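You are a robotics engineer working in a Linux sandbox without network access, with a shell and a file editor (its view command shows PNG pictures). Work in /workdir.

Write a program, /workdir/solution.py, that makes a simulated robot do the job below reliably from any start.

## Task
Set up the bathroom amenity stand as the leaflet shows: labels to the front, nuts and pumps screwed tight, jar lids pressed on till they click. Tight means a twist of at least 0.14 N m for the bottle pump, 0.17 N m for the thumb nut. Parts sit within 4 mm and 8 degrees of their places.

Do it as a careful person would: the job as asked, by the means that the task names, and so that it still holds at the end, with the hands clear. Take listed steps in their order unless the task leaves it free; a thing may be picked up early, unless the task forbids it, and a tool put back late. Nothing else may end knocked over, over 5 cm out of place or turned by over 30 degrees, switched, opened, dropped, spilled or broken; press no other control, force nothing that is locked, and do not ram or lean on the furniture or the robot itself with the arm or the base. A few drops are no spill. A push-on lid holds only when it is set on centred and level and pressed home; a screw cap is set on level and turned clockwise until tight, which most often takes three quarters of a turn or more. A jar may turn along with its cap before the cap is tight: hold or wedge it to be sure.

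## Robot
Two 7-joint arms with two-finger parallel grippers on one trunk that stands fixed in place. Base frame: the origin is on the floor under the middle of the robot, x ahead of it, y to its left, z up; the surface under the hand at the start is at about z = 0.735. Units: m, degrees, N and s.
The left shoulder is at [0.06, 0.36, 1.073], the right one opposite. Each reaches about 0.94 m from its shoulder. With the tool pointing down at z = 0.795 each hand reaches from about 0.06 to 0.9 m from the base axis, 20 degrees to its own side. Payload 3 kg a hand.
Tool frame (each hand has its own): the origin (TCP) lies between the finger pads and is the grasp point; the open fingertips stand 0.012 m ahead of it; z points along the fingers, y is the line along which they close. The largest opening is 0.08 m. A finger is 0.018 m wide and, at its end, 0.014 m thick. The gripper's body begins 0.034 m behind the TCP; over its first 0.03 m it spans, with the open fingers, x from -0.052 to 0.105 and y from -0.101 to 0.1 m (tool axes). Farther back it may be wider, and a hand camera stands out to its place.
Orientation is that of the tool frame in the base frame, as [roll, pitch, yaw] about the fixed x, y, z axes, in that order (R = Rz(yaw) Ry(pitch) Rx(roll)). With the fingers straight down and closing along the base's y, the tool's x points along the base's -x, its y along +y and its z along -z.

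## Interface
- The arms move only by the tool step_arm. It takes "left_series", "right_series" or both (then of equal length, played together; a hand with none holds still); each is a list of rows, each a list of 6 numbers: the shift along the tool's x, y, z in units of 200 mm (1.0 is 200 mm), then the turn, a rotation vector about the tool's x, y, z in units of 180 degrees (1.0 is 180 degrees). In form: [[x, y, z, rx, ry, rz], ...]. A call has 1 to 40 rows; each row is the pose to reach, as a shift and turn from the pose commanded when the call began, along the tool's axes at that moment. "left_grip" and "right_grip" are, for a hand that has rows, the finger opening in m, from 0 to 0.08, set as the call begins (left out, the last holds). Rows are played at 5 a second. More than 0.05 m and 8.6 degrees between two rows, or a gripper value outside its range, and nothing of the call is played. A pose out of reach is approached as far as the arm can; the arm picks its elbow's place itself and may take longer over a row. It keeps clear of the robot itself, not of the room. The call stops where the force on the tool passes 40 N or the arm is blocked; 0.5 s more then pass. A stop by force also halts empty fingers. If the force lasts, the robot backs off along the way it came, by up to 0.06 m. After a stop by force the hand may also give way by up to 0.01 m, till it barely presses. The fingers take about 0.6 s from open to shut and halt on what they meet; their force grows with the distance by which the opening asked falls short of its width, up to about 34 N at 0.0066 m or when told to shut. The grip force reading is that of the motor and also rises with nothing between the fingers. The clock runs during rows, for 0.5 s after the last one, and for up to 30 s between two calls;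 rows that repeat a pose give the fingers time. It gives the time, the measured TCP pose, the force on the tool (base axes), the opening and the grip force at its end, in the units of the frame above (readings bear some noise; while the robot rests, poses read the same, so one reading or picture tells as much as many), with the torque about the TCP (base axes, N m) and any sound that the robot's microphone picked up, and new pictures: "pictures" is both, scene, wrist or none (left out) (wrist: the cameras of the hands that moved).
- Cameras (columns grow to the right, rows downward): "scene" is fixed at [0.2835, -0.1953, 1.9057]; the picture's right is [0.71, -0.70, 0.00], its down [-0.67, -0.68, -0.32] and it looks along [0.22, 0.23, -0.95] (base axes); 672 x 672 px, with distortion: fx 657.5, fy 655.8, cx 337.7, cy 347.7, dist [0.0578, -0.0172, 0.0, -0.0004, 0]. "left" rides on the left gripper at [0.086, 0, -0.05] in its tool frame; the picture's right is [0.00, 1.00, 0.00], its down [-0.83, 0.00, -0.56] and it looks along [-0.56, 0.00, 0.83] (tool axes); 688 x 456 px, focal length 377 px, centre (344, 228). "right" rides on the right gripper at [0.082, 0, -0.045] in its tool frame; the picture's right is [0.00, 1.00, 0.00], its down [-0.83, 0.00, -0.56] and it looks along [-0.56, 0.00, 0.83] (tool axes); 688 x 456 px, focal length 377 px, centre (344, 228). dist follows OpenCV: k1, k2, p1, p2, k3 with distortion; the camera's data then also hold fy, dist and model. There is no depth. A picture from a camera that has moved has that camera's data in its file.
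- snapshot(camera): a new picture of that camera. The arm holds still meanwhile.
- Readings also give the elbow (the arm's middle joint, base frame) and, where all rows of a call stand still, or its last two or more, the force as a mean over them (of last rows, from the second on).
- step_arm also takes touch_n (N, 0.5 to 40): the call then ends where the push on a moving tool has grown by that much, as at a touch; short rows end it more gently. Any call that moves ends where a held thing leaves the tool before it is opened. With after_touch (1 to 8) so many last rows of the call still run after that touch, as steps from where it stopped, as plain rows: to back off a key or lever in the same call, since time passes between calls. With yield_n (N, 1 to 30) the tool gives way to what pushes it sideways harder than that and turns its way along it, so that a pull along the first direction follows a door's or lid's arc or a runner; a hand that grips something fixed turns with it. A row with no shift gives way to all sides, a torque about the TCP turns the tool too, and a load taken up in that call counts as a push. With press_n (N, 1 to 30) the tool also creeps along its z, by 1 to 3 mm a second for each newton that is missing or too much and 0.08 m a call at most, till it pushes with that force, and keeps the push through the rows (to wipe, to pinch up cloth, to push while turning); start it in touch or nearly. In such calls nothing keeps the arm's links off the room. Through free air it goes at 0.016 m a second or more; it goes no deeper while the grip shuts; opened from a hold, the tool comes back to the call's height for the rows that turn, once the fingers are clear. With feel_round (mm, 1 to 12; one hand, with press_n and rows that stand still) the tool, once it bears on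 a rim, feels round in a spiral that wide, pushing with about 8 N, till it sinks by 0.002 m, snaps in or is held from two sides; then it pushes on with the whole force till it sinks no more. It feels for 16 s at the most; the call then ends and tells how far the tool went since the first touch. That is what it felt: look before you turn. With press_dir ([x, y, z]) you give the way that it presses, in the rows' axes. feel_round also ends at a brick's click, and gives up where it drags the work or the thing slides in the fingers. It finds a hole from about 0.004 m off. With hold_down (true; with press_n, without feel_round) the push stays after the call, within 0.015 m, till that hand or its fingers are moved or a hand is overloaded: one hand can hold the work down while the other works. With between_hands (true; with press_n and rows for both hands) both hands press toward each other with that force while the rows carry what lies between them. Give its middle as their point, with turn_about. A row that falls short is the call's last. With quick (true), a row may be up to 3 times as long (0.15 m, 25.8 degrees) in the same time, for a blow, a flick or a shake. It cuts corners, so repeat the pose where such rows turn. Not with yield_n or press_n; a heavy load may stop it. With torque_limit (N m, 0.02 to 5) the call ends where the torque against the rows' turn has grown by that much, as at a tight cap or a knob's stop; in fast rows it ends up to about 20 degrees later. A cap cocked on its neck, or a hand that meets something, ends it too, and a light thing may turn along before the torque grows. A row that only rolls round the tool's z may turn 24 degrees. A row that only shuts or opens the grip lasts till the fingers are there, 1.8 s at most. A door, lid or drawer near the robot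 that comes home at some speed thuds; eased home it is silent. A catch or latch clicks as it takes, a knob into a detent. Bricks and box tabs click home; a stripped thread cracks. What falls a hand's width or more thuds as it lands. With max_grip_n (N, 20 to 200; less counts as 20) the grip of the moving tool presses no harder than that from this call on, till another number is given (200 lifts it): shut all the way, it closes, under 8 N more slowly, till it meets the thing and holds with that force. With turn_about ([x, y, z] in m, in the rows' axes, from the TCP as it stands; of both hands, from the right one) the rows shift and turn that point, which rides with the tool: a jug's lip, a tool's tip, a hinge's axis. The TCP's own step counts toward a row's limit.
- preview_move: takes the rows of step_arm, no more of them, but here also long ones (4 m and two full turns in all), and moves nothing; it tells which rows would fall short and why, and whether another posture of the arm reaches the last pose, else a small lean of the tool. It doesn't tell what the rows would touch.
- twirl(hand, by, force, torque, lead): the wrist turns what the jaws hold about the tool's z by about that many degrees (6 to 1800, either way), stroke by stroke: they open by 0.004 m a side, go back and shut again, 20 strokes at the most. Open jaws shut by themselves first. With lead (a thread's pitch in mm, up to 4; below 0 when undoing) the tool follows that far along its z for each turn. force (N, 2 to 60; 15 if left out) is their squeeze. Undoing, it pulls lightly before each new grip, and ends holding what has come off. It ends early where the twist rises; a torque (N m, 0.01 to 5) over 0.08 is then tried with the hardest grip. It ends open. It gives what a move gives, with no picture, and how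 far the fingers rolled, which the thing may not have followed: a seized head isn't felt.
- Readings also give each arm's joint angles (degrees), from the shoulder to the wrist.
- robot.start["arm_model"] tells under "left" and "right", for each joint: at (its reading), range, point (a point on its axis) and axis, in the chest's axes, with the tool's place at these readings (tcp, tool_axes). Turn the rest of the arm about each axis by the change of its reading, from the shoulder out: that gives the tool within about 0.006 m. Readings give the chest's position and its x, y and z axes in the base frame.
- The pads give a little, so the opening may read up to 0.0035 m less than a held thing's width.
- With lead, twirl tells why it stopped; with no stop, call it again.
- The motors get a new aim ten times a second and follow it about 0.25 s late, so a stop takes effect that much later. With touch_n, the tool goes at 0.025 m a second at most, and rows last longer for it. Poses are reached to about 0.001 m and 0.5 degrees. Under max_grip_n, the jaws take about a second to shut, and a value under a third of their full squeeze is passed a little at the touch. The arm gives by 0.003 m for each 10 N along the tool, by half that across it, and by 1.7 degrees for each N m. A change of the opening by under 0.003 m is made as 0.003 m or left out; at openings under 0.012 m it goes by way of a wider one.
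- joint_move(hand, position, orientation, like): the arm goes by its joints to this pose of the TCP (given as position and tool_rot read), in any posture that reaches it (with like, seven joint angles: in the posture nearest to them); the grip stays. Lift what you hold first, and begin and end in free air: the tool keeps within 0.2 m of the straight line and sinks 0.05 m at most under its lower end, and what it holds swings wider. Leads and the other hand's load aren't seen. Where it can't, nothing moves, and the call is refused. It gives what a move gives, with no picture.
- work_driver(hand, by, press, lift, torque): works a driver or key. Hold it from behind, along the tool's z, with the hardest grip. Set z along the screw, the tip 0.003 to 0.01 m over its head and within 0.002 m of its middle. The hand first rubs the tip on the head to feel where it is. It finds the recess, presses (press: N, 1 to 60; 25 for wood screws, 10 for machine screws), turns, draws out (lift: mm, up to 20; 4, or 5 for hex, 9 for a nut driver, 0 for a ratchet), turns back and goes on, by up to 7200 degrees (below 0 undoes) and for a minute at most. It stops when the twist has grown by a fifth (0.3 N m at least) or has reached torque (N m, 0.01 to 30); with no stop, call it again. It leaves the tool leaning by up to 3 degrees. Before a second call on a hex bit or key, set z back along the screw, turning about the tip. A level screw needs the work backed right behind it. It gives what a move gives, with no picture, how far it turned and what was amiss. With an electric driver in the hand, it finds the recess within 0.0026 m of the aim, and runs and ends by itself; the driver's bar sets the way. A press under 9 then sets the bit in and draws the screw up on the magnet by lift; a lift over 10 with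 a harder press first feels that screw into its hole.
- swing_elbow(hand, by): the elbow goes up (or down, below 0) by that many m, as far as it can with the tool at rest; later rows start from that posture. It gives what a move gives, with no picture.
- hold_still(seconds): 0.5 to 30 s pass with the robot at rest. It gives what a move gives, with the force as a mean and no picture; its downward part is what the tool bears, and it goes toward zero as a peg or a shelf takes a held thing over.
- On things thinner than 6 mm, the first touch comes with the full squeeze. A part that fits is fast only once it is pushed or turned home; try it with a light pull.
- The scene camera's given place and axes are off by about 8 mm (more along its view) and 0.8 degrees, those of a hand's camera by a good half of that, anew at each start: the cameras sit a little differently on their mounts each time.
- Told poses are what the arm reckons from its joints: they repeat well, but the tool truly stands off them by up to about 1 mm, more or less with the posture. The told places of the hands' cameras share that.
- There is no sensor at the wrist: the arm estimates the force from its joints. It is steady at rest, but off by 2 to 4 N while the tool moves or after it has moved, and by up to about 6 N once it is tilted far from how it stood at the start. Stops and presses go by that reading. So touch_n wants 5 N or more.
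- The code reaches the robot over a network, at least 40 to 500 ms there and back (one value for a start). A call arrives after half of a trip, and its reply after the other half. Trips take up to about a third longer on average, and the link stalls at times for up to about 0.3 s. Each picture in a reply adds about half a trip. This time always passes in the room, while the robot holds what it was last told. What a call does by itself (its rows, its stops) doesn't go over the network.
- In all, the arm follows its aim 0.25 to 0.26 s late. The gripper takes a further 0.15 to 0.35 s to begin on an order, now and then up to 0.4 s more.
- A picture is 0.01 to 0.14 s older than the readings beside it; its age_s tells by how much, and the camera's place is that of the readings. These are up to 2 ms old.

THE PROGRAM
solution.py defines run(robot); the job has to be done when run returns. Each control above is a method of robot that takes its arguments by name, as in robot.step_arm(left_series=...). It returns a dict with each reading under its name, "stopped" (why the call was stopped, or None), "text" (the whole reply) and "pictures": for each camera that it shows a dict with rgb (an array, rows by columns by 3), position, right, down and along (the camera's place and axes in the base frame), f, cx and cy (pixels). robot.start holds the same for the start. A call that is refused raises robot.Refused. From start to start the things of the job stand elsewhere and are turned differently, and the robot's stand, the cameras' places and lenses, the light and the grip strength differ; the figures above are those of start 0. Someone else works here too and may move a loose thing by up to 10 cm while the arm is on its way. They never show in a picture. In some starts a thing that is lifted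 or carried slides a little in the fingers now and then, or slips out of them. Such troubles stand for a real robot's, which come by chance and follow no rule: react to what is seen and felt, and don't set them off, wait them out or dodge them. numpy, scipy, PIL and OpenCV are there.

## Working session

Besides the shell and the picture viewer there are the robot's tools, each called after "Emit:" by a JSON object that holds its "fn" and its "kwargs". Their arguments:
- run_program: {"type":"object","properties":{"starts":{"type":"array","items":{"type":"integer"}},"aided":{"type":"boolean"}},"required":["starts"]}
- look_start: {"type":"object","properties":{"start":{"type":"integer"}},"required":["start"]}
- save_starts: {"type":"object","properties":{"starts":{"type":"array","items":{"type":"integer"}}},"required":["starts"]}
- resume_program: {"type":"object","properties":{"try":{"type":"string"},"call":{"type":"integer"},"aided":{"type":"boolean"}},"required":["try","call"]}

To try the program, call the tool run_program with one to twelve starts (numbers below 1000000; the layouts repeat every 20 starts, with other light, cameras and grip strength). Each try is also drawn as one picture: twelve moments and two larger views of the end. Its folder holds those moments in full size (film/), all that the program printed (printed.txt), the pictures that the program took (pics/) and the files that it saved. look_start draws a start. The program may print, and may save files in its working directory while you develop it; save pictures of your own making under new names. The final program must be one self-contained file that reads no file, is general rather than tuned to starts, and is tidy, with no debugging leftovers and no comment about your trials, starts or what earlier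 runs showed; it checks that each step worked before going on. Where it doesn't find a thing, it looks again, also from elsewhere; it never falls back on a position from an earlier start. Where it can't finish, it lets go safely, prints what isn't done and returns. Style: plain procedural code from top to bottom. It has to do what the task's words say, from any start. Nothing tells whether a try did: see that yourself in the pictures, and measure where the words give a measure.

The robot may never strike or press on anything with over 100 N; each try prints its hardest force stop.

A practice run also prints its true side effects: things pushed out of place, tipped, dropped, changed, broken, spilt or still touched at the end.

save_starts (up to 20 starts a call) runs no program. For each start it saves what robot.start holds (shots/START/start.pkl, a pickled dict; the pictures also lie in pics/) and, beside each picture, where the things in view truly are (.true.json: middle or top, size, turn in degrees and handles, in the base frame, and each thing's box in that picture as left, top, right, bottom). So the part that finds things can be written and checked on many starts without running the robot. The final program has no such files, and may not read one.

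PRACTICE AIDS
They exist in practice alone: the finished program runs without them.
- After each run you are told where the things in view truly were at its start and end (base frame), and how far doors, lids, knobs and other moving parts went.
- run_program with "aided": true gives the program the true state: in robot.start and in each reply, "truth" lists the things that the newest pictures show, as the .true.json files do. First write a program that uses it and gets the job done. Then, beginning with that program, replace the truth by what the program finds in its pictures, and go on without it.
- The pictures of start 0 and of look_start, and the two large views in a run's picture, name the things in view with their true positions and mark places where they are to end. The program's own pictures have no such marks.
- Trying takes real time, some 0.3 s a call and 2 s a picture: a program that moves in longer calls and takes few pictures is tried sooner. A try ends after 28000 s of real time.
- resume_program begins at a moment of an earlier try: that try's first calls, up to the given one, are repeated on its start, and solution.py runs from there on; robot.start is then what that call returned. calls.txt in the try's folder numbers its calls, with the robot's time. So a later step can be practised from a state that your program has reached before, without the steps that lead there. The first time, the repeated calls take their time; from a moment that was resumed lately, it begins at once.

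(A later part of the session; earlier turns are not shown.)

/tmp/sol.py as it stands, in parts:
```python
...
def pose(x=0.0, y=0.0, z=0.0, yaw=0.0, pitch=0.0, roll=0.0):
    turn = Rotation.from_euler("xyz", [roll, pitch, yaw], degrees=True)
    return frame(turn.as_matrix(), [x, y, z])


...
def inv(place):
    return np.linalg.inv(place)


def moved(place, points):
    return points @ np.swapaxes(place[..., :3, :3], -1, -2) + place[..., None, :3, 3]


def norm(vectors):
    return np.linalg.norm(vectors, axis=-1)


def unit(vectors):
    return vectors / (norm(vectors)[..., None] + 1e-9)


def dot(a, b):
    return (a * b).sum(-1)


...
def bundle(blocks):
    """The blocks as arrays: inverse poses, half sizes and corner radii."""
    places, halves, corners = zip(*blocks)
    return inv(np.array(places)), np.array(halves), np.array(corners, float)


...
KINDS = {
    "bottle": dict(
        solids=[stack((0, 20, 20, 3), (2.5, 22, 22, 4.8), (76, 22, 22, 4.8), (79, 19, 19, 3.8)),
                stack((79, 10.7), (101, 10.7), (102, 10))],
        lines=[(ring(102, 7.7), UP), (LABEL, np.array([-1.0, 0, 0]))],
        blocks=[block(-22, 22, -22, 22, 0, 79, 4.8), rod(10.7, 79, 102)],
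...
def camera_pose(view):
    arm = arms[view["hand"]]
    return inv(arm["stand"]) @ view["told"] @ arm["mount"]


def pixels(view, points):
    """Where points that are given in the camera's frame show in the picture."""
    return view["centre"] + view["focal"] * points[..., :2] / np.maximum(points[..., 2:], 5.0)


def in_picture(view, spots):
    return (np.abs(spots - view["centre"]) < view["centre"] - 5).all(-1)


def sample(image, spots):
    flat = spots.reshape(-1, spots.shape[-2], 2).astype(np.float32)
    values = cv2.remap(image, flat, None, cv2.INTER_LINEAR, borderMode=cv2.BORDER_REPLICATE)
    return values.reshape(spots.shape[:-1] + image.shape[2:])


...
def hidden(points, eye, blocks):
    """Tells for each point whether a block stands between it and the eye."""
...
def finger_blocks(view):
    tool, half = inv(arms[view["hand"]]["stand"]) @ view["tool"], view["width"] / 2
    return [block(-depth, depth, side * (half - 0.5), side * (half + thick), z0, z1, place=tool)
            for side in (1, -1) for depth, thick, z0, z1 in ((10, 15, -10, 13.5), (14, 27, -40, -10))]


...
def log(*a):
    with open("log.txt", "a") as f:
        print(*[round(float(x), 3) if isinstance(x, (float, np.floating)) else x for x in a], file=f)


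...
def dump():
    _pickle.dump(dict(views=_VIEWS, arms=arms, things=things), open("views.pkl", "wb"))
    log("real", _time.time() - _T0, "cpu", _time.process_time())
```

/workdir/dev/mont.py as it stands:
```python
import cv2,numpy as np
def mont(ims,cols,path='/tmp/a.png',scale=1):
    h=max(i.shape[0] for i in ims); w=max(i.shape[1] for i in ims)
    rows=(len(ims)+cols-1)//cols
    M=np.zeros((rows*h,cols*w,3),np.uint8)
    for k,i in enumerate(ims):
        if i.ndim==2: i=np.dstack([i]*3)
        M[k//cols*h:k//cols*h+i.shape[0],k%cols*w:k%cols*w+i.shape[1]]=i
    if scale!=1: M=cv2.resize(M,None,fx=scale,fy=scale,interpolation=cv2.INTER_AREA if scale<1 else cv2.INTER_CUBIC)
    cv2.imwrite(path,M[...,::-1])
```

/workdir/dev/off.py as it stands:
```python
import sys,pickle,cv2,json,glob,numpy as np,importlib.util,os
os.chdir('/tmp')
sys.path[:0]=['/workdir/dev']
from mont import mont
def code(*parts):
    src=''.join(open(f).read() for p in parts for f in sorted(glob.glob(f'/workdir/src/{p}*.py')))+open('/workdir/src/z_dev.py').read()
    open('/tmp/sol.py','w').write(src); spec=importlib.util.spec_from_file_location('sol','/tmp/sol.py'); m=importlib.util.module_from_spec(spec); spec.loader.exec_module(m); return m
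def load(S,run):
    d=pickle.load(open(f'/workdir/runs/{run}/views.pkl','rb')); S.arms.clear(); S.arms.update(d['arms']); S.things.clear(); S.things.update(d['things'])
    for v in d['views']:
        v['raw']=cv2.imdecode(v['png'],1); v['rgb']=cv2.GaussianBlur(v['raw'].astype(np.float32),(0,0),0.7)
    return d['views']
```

View /tmp/a.png

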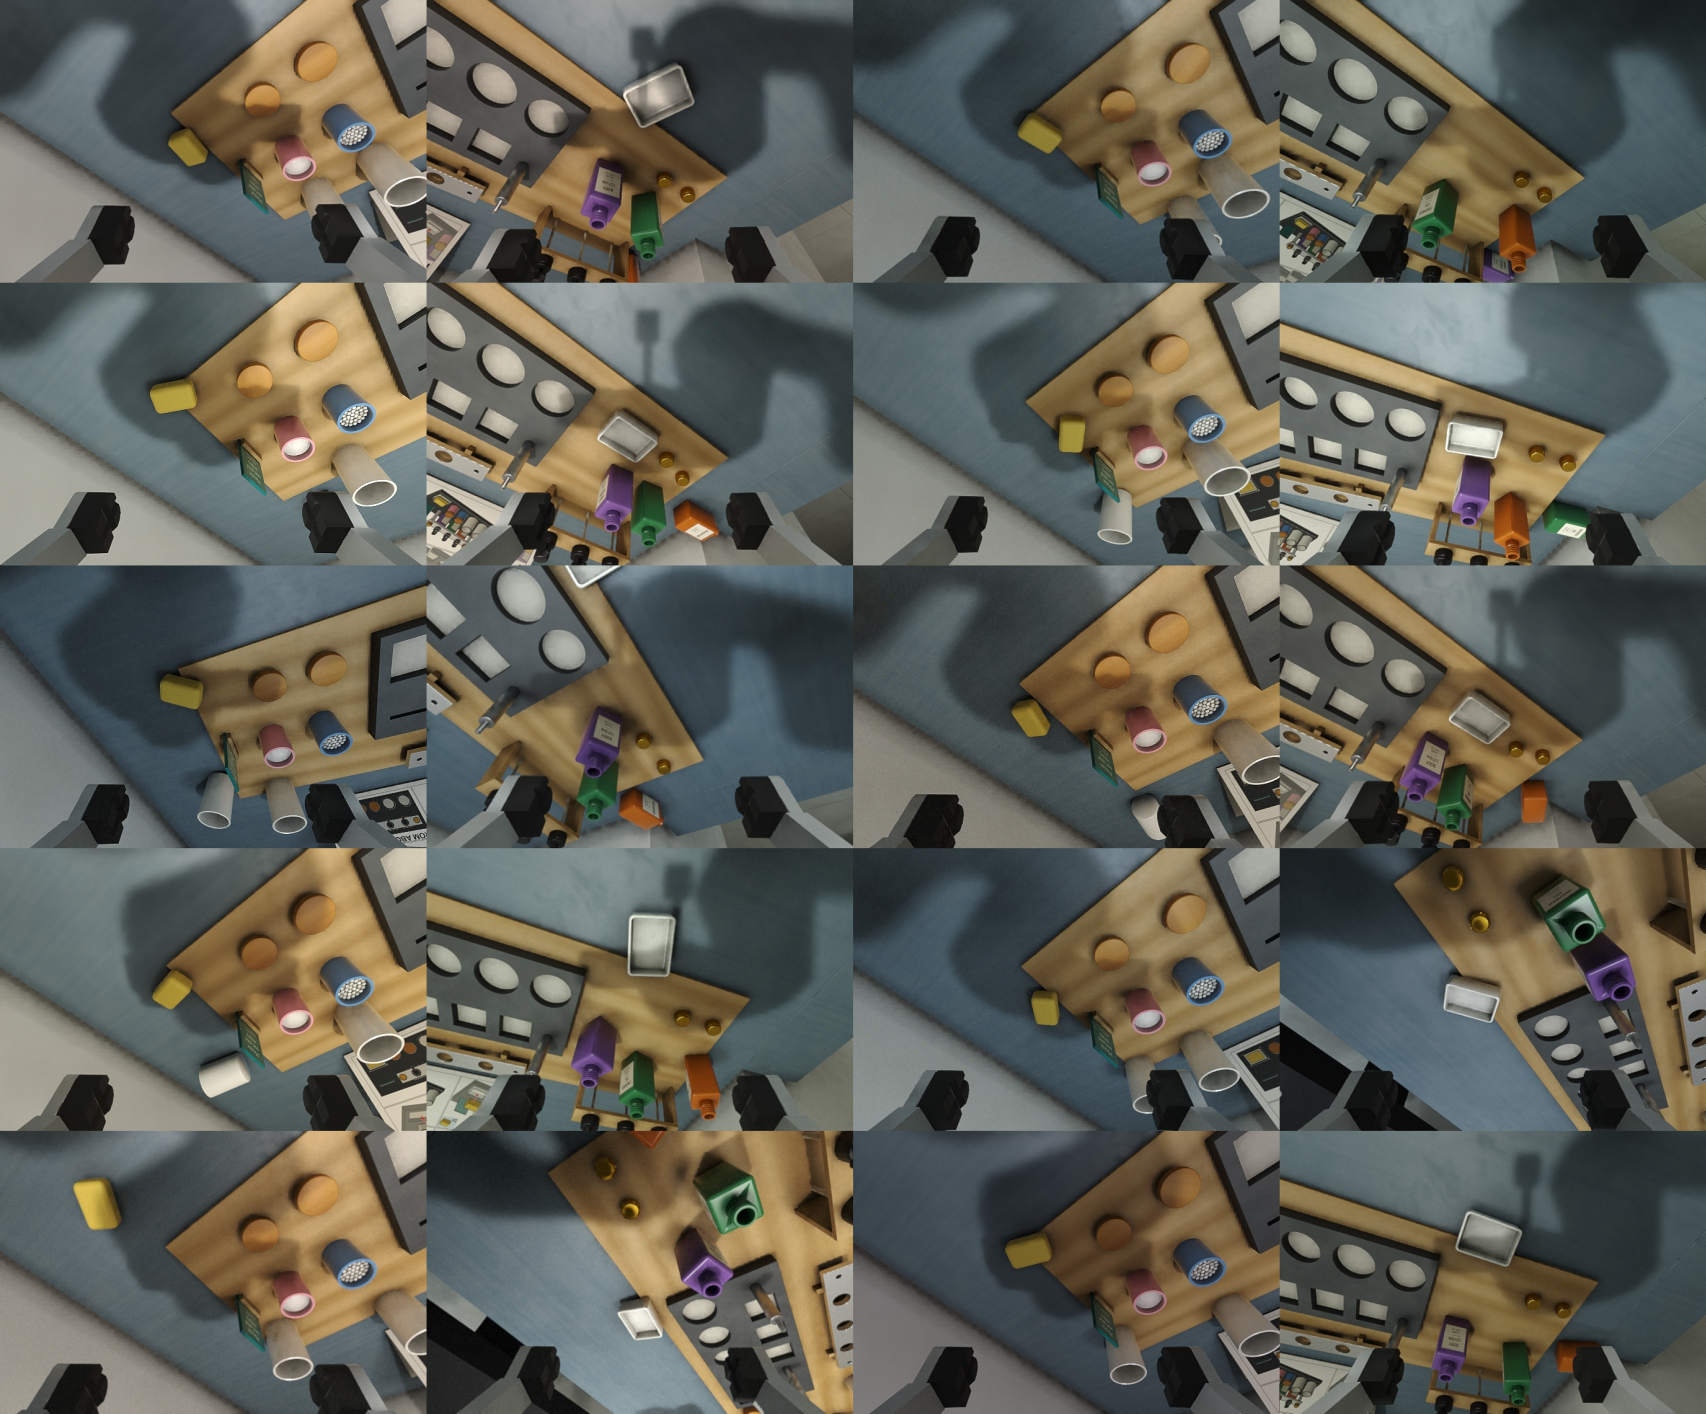

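```bash
cd /workdir/dev && cat >> off.py <<'E'
NAMES={'tooth mug':'mug','cotton bud jar':'jar_b','cotton pad jar':'jar_p','soap dish':'dish','shampoo bottle':'bottle_o','shower gel bottle':'bottle_g','body lotion bottle':'bottle_p','thumb nut':'nut','soap bar':'soap','small sign':'sign','locking bar':'bar','bottle pump':'pump','jar lid':'lid'}
MID=dict(mug=39,jar=26,dish=12,bottle=51,nut=8.5,soap=13,sign=37,bar=4,pump=-18,lid=8.75)
def truth(s):
    T={}
    for f in sorted(glob.glob(f'/workdir/shots/{s%20}/pics/*.true.json')):
        for o in json.load(open(f))['things']:
            if o['name'] in NAMES: T[(o['name'],tuple(o['centre']))]=o
    bar=[k[1] for k in T if k[0]=='locking bar']; pm=[k[1] for k in T if k[0]=='small sign']
    o0=np.r_[np.array(bar[0][:2])-[.155,0] if bar else np.array(pm[0][:2])-[.035,-.405],.735]
    L=[(NAMES[k[0]],(np.array(k[1])-o0)*1e3+([5,0,0] if 'pump' in k[0] else 0),o['yaw']+90,o['tilt']) for k,o in T.items() if k[0]!='jar lid']
    return L+[('lid',np.array([-60,y,17.75]),0,0) for y in(-245,-320)]
E
python3 - <<'E'
from off import *
S=code('a','b','c')
from scipy.spatial import ConvexHull
rng=np.random.default_rng(0)
D={}
for s in (100,102,105,106,107,110,111,113,115,117,119):
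    V=load(S,f'008_start{s}'); T=truth(s)
    P=[(n,S.pose(c[0],c[1],c[2]-MID[n.split('_')[0]],y),t) for n,c,y,t in T]
    B=[(p@b[0],b[1],b[2]) for n,p,t in P for b in S.KINDS[n.split('_')[0]]['blocks']]
    for v in V[:23]:
        cam=S.camera_pose(v); eye=cam[:3,3]; bl=S.bundle(B+S.finger_blocks(v)+S.FIXTURES+S.WALLS+S.TOPS)
        def add(n,X):
            uv=S.pixels(v,S.moved(S.inv(cam),X)); ok=S.in_picture(v,uv)&~S.hidden(X+S.unit(eye-X)*4,eye,bl)
            if ok.any(): D.setdefault(n,[]).append(S.sample(v['rgb'],uv[ok]))
        for n,p,t in P:
            if t: continue
            k=S.KINDS[n.split('_')[0]]; so=k['solids'][0]; H=ConvexHull(so); tri=so[H.simplices]; a=np.linalg.norm(np.cross(tri[:,1]-tri[:,0],tri[:,2]-tri[:,0]),axis=1)
            i=rng.choice(len(a),150,p=a/a.sum()); X=(rng.dirichlet([1,1,1],150)[:,:,None]*tri[i]).sum(1); N=H.equations[i,:3]
            lab=(X[:,0]<-21.9)&(abs(X[:,1])<18)&(X[:,2]>22)&(X[:,2]<64)&n.startswith('bottle'); top=(N[:,2]>.9)&n.startswith('jar')
            X=S.moved(p,X); f=S.dot(N@p[:3,:3].T,S.unit(eye-X))>.35
            if (f&~lab&~top).any(): add(n,X[f&~lab&~top])
            if (f&lab).any(): add('label',X[f&lab])
        add('wood',np.c_[rng.uniform(-115,185,200),rng.choice([-1,1],200)*rng.uniform(195,420,200),np.full(200,9)])
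        add('table',np.c_[rng.uniform(-350,-130,100),rng.uniform(-500,500,100),np.full(100,0)])
        add('slab',np.c_[rng.uniform(-12,15,30),rng.uniform(-170,170,30),np.full(30,27.4)])
        add('floor',np.array([[x,y,27.4] for x,y,*_ in S.POCKETS]))
D={k:np.vstack(v) for k,v in D.items()}; pickle.dump(D,open('/tmp/col.pkl','wb'))
im=np.full((900,1100,3),255,np.uint8)
for j,(k,c) in enumerate(D.items()):
    l=np.log(c+6); a=l[:,0]-l[:,1]; b=l[:,1]-l[:,2]; L=l.mean(1)
    q=lambda x:np.percentile(x,[5,25,50,75,95]).round(2)
    print(f'{k:9}',len(c),'r-g',q(a),'g-b',q(b),'L',q(L))
    for i in rng.choice(len(c),500): cv2.circle(im,(int(550+a[i]*450),int(600-b[i]*380)),2,tuple(int(x) for x in np.clip(c[i]*1.3,0,235)),-1)
for k,c in D.items():
    l=np.median(np.log(c+6),0); cv2.putText(im,k,(int(550+(l[0]-l[1])*450),int(600-(l[1]-l[2])*380)),0,.5,(255,0,0),1)
mont([im],1)
E
```

```text
mug       6363 r-g [-0.04  0.02  0.06  0.11  0.17] g-b [0.04 0.09 0.14 0.2  0.3 ] L [4.06 4.47 4.71 4.87 5.11]
jar_b     4365 r-g [-0.34 -0.22 -0.13 -0.05  0.1 ] g-b [-0.25 -0.18 -0.11 -0.03  0.15] L [3.71 4.   4.17 4.34 4.58]
jar_p     2579 r-g [0.31 0.45 0.5  0.54 0.58] g-b [-0.02  0.06  0.12  0.18  0.32] L [3.66 4.08 4.3  4.49 4.71]
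bottle_g  2820 r-g [-0.8  -0.65 -0.47 -0.24  0.05] g-b [0.32 0.47 0.52 0.57 0.64] L [3.18 3.51 3.73 4.01 4.45]
bottle_p  4382 r-g [0.18 0.29 0.33 0.37 0.43] g-b [-0.61 -0.51 -0.37 -0.16  0.14] L [3.4  3.76 4.1  4.42 4.84]
label     1010 r-g [0.   0.04 0.08 0.11 0.17] g-b [0.02 0.14 0.19 0.23 0.33] L [4.09 4.55 4.75 4.94 5.13]
bar       8015 r-g [-0.04 -0.02  0.02  0.06  0.23] g-b [-0.01  0.02  0.05  0.13  0.44] L [4.12 4.77 5.01 5.13 5.36]
pump      7164 r-g [-0.07 -0.01  0.05  0.14  0.25] g-b [-0.02  0.05  0.11  0.26  0.49] L [2.65 2.97 3.2  3.52 4.29]
nut       8691 r-g [0.15 0.27 0.34 0.46 0.57] g-b [0.5  0.96 1.22 1.38 1.7 ] L [3.31 3.64 3.91 4.21 4.86]
lid       13753 r-g [0.16 0.26 0.32 0.39 0.51] g-b [0.38 0.57 0.67 0.74 0.85] L [3.53 4.09 4.56 4.77 4.94]
wood      14617 r-g [0.12 0.15 0.19 0.23 0.29] g-b [0.3  0.38 0.43 0.47 0.53] L [3.92 4.46 4.73 4.89 5.05]
table     7150 r-g [-0.21 -0.18 -0.14 -0.11 -0.07] g-b [-0.1  -0.07 -0.04 -0.02  0.  ] L [4.1  4.59 4.77 4.9  5.04]
slab      5298 r-g [-0.1  -0.08 -0.04 -0.01  0.02] g-b [-0.04 -0.02  0.03  0.05  0.07] L [3.85 4.33 4.47 4.59 4.75]
floor     1389 r-g [-0.04 -0.02  0.    0.04  0.06] g-b [0.04 0.05 0.09 0.1  0.14] L [3.22 4.66 5.03 5.16 5.3 ]
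sign      3078 r-g [-1.03 -0.71 -0.45 -0.22  0.17] g-b [-0.01  0.06  0.1   0.16  0.37] L [3.23 3.62 3.86 4.16 4.58]
bottle_o  1150 r-g [0.43 0.58 0.65 0.71 0.76] g-b [0.46 0.81 0.99 1.13 1.28] L [3.24 3.53 3.89 4.12 4.48]
soap      1858 r-g [0.07 0.1  0.13 0.18 0.25] g-b [0.56 0.74 0.84 0.91 1.01] L [3.77 4.2  4.52 4.82 5.12]
dish      1865 r-g [-0.01  0.    0.02  0.05  0.2 ] g-b [0.05 0.07 0.09 0.13 0.37] L [4.21 4.74 5.07 5.3  5.48]
```

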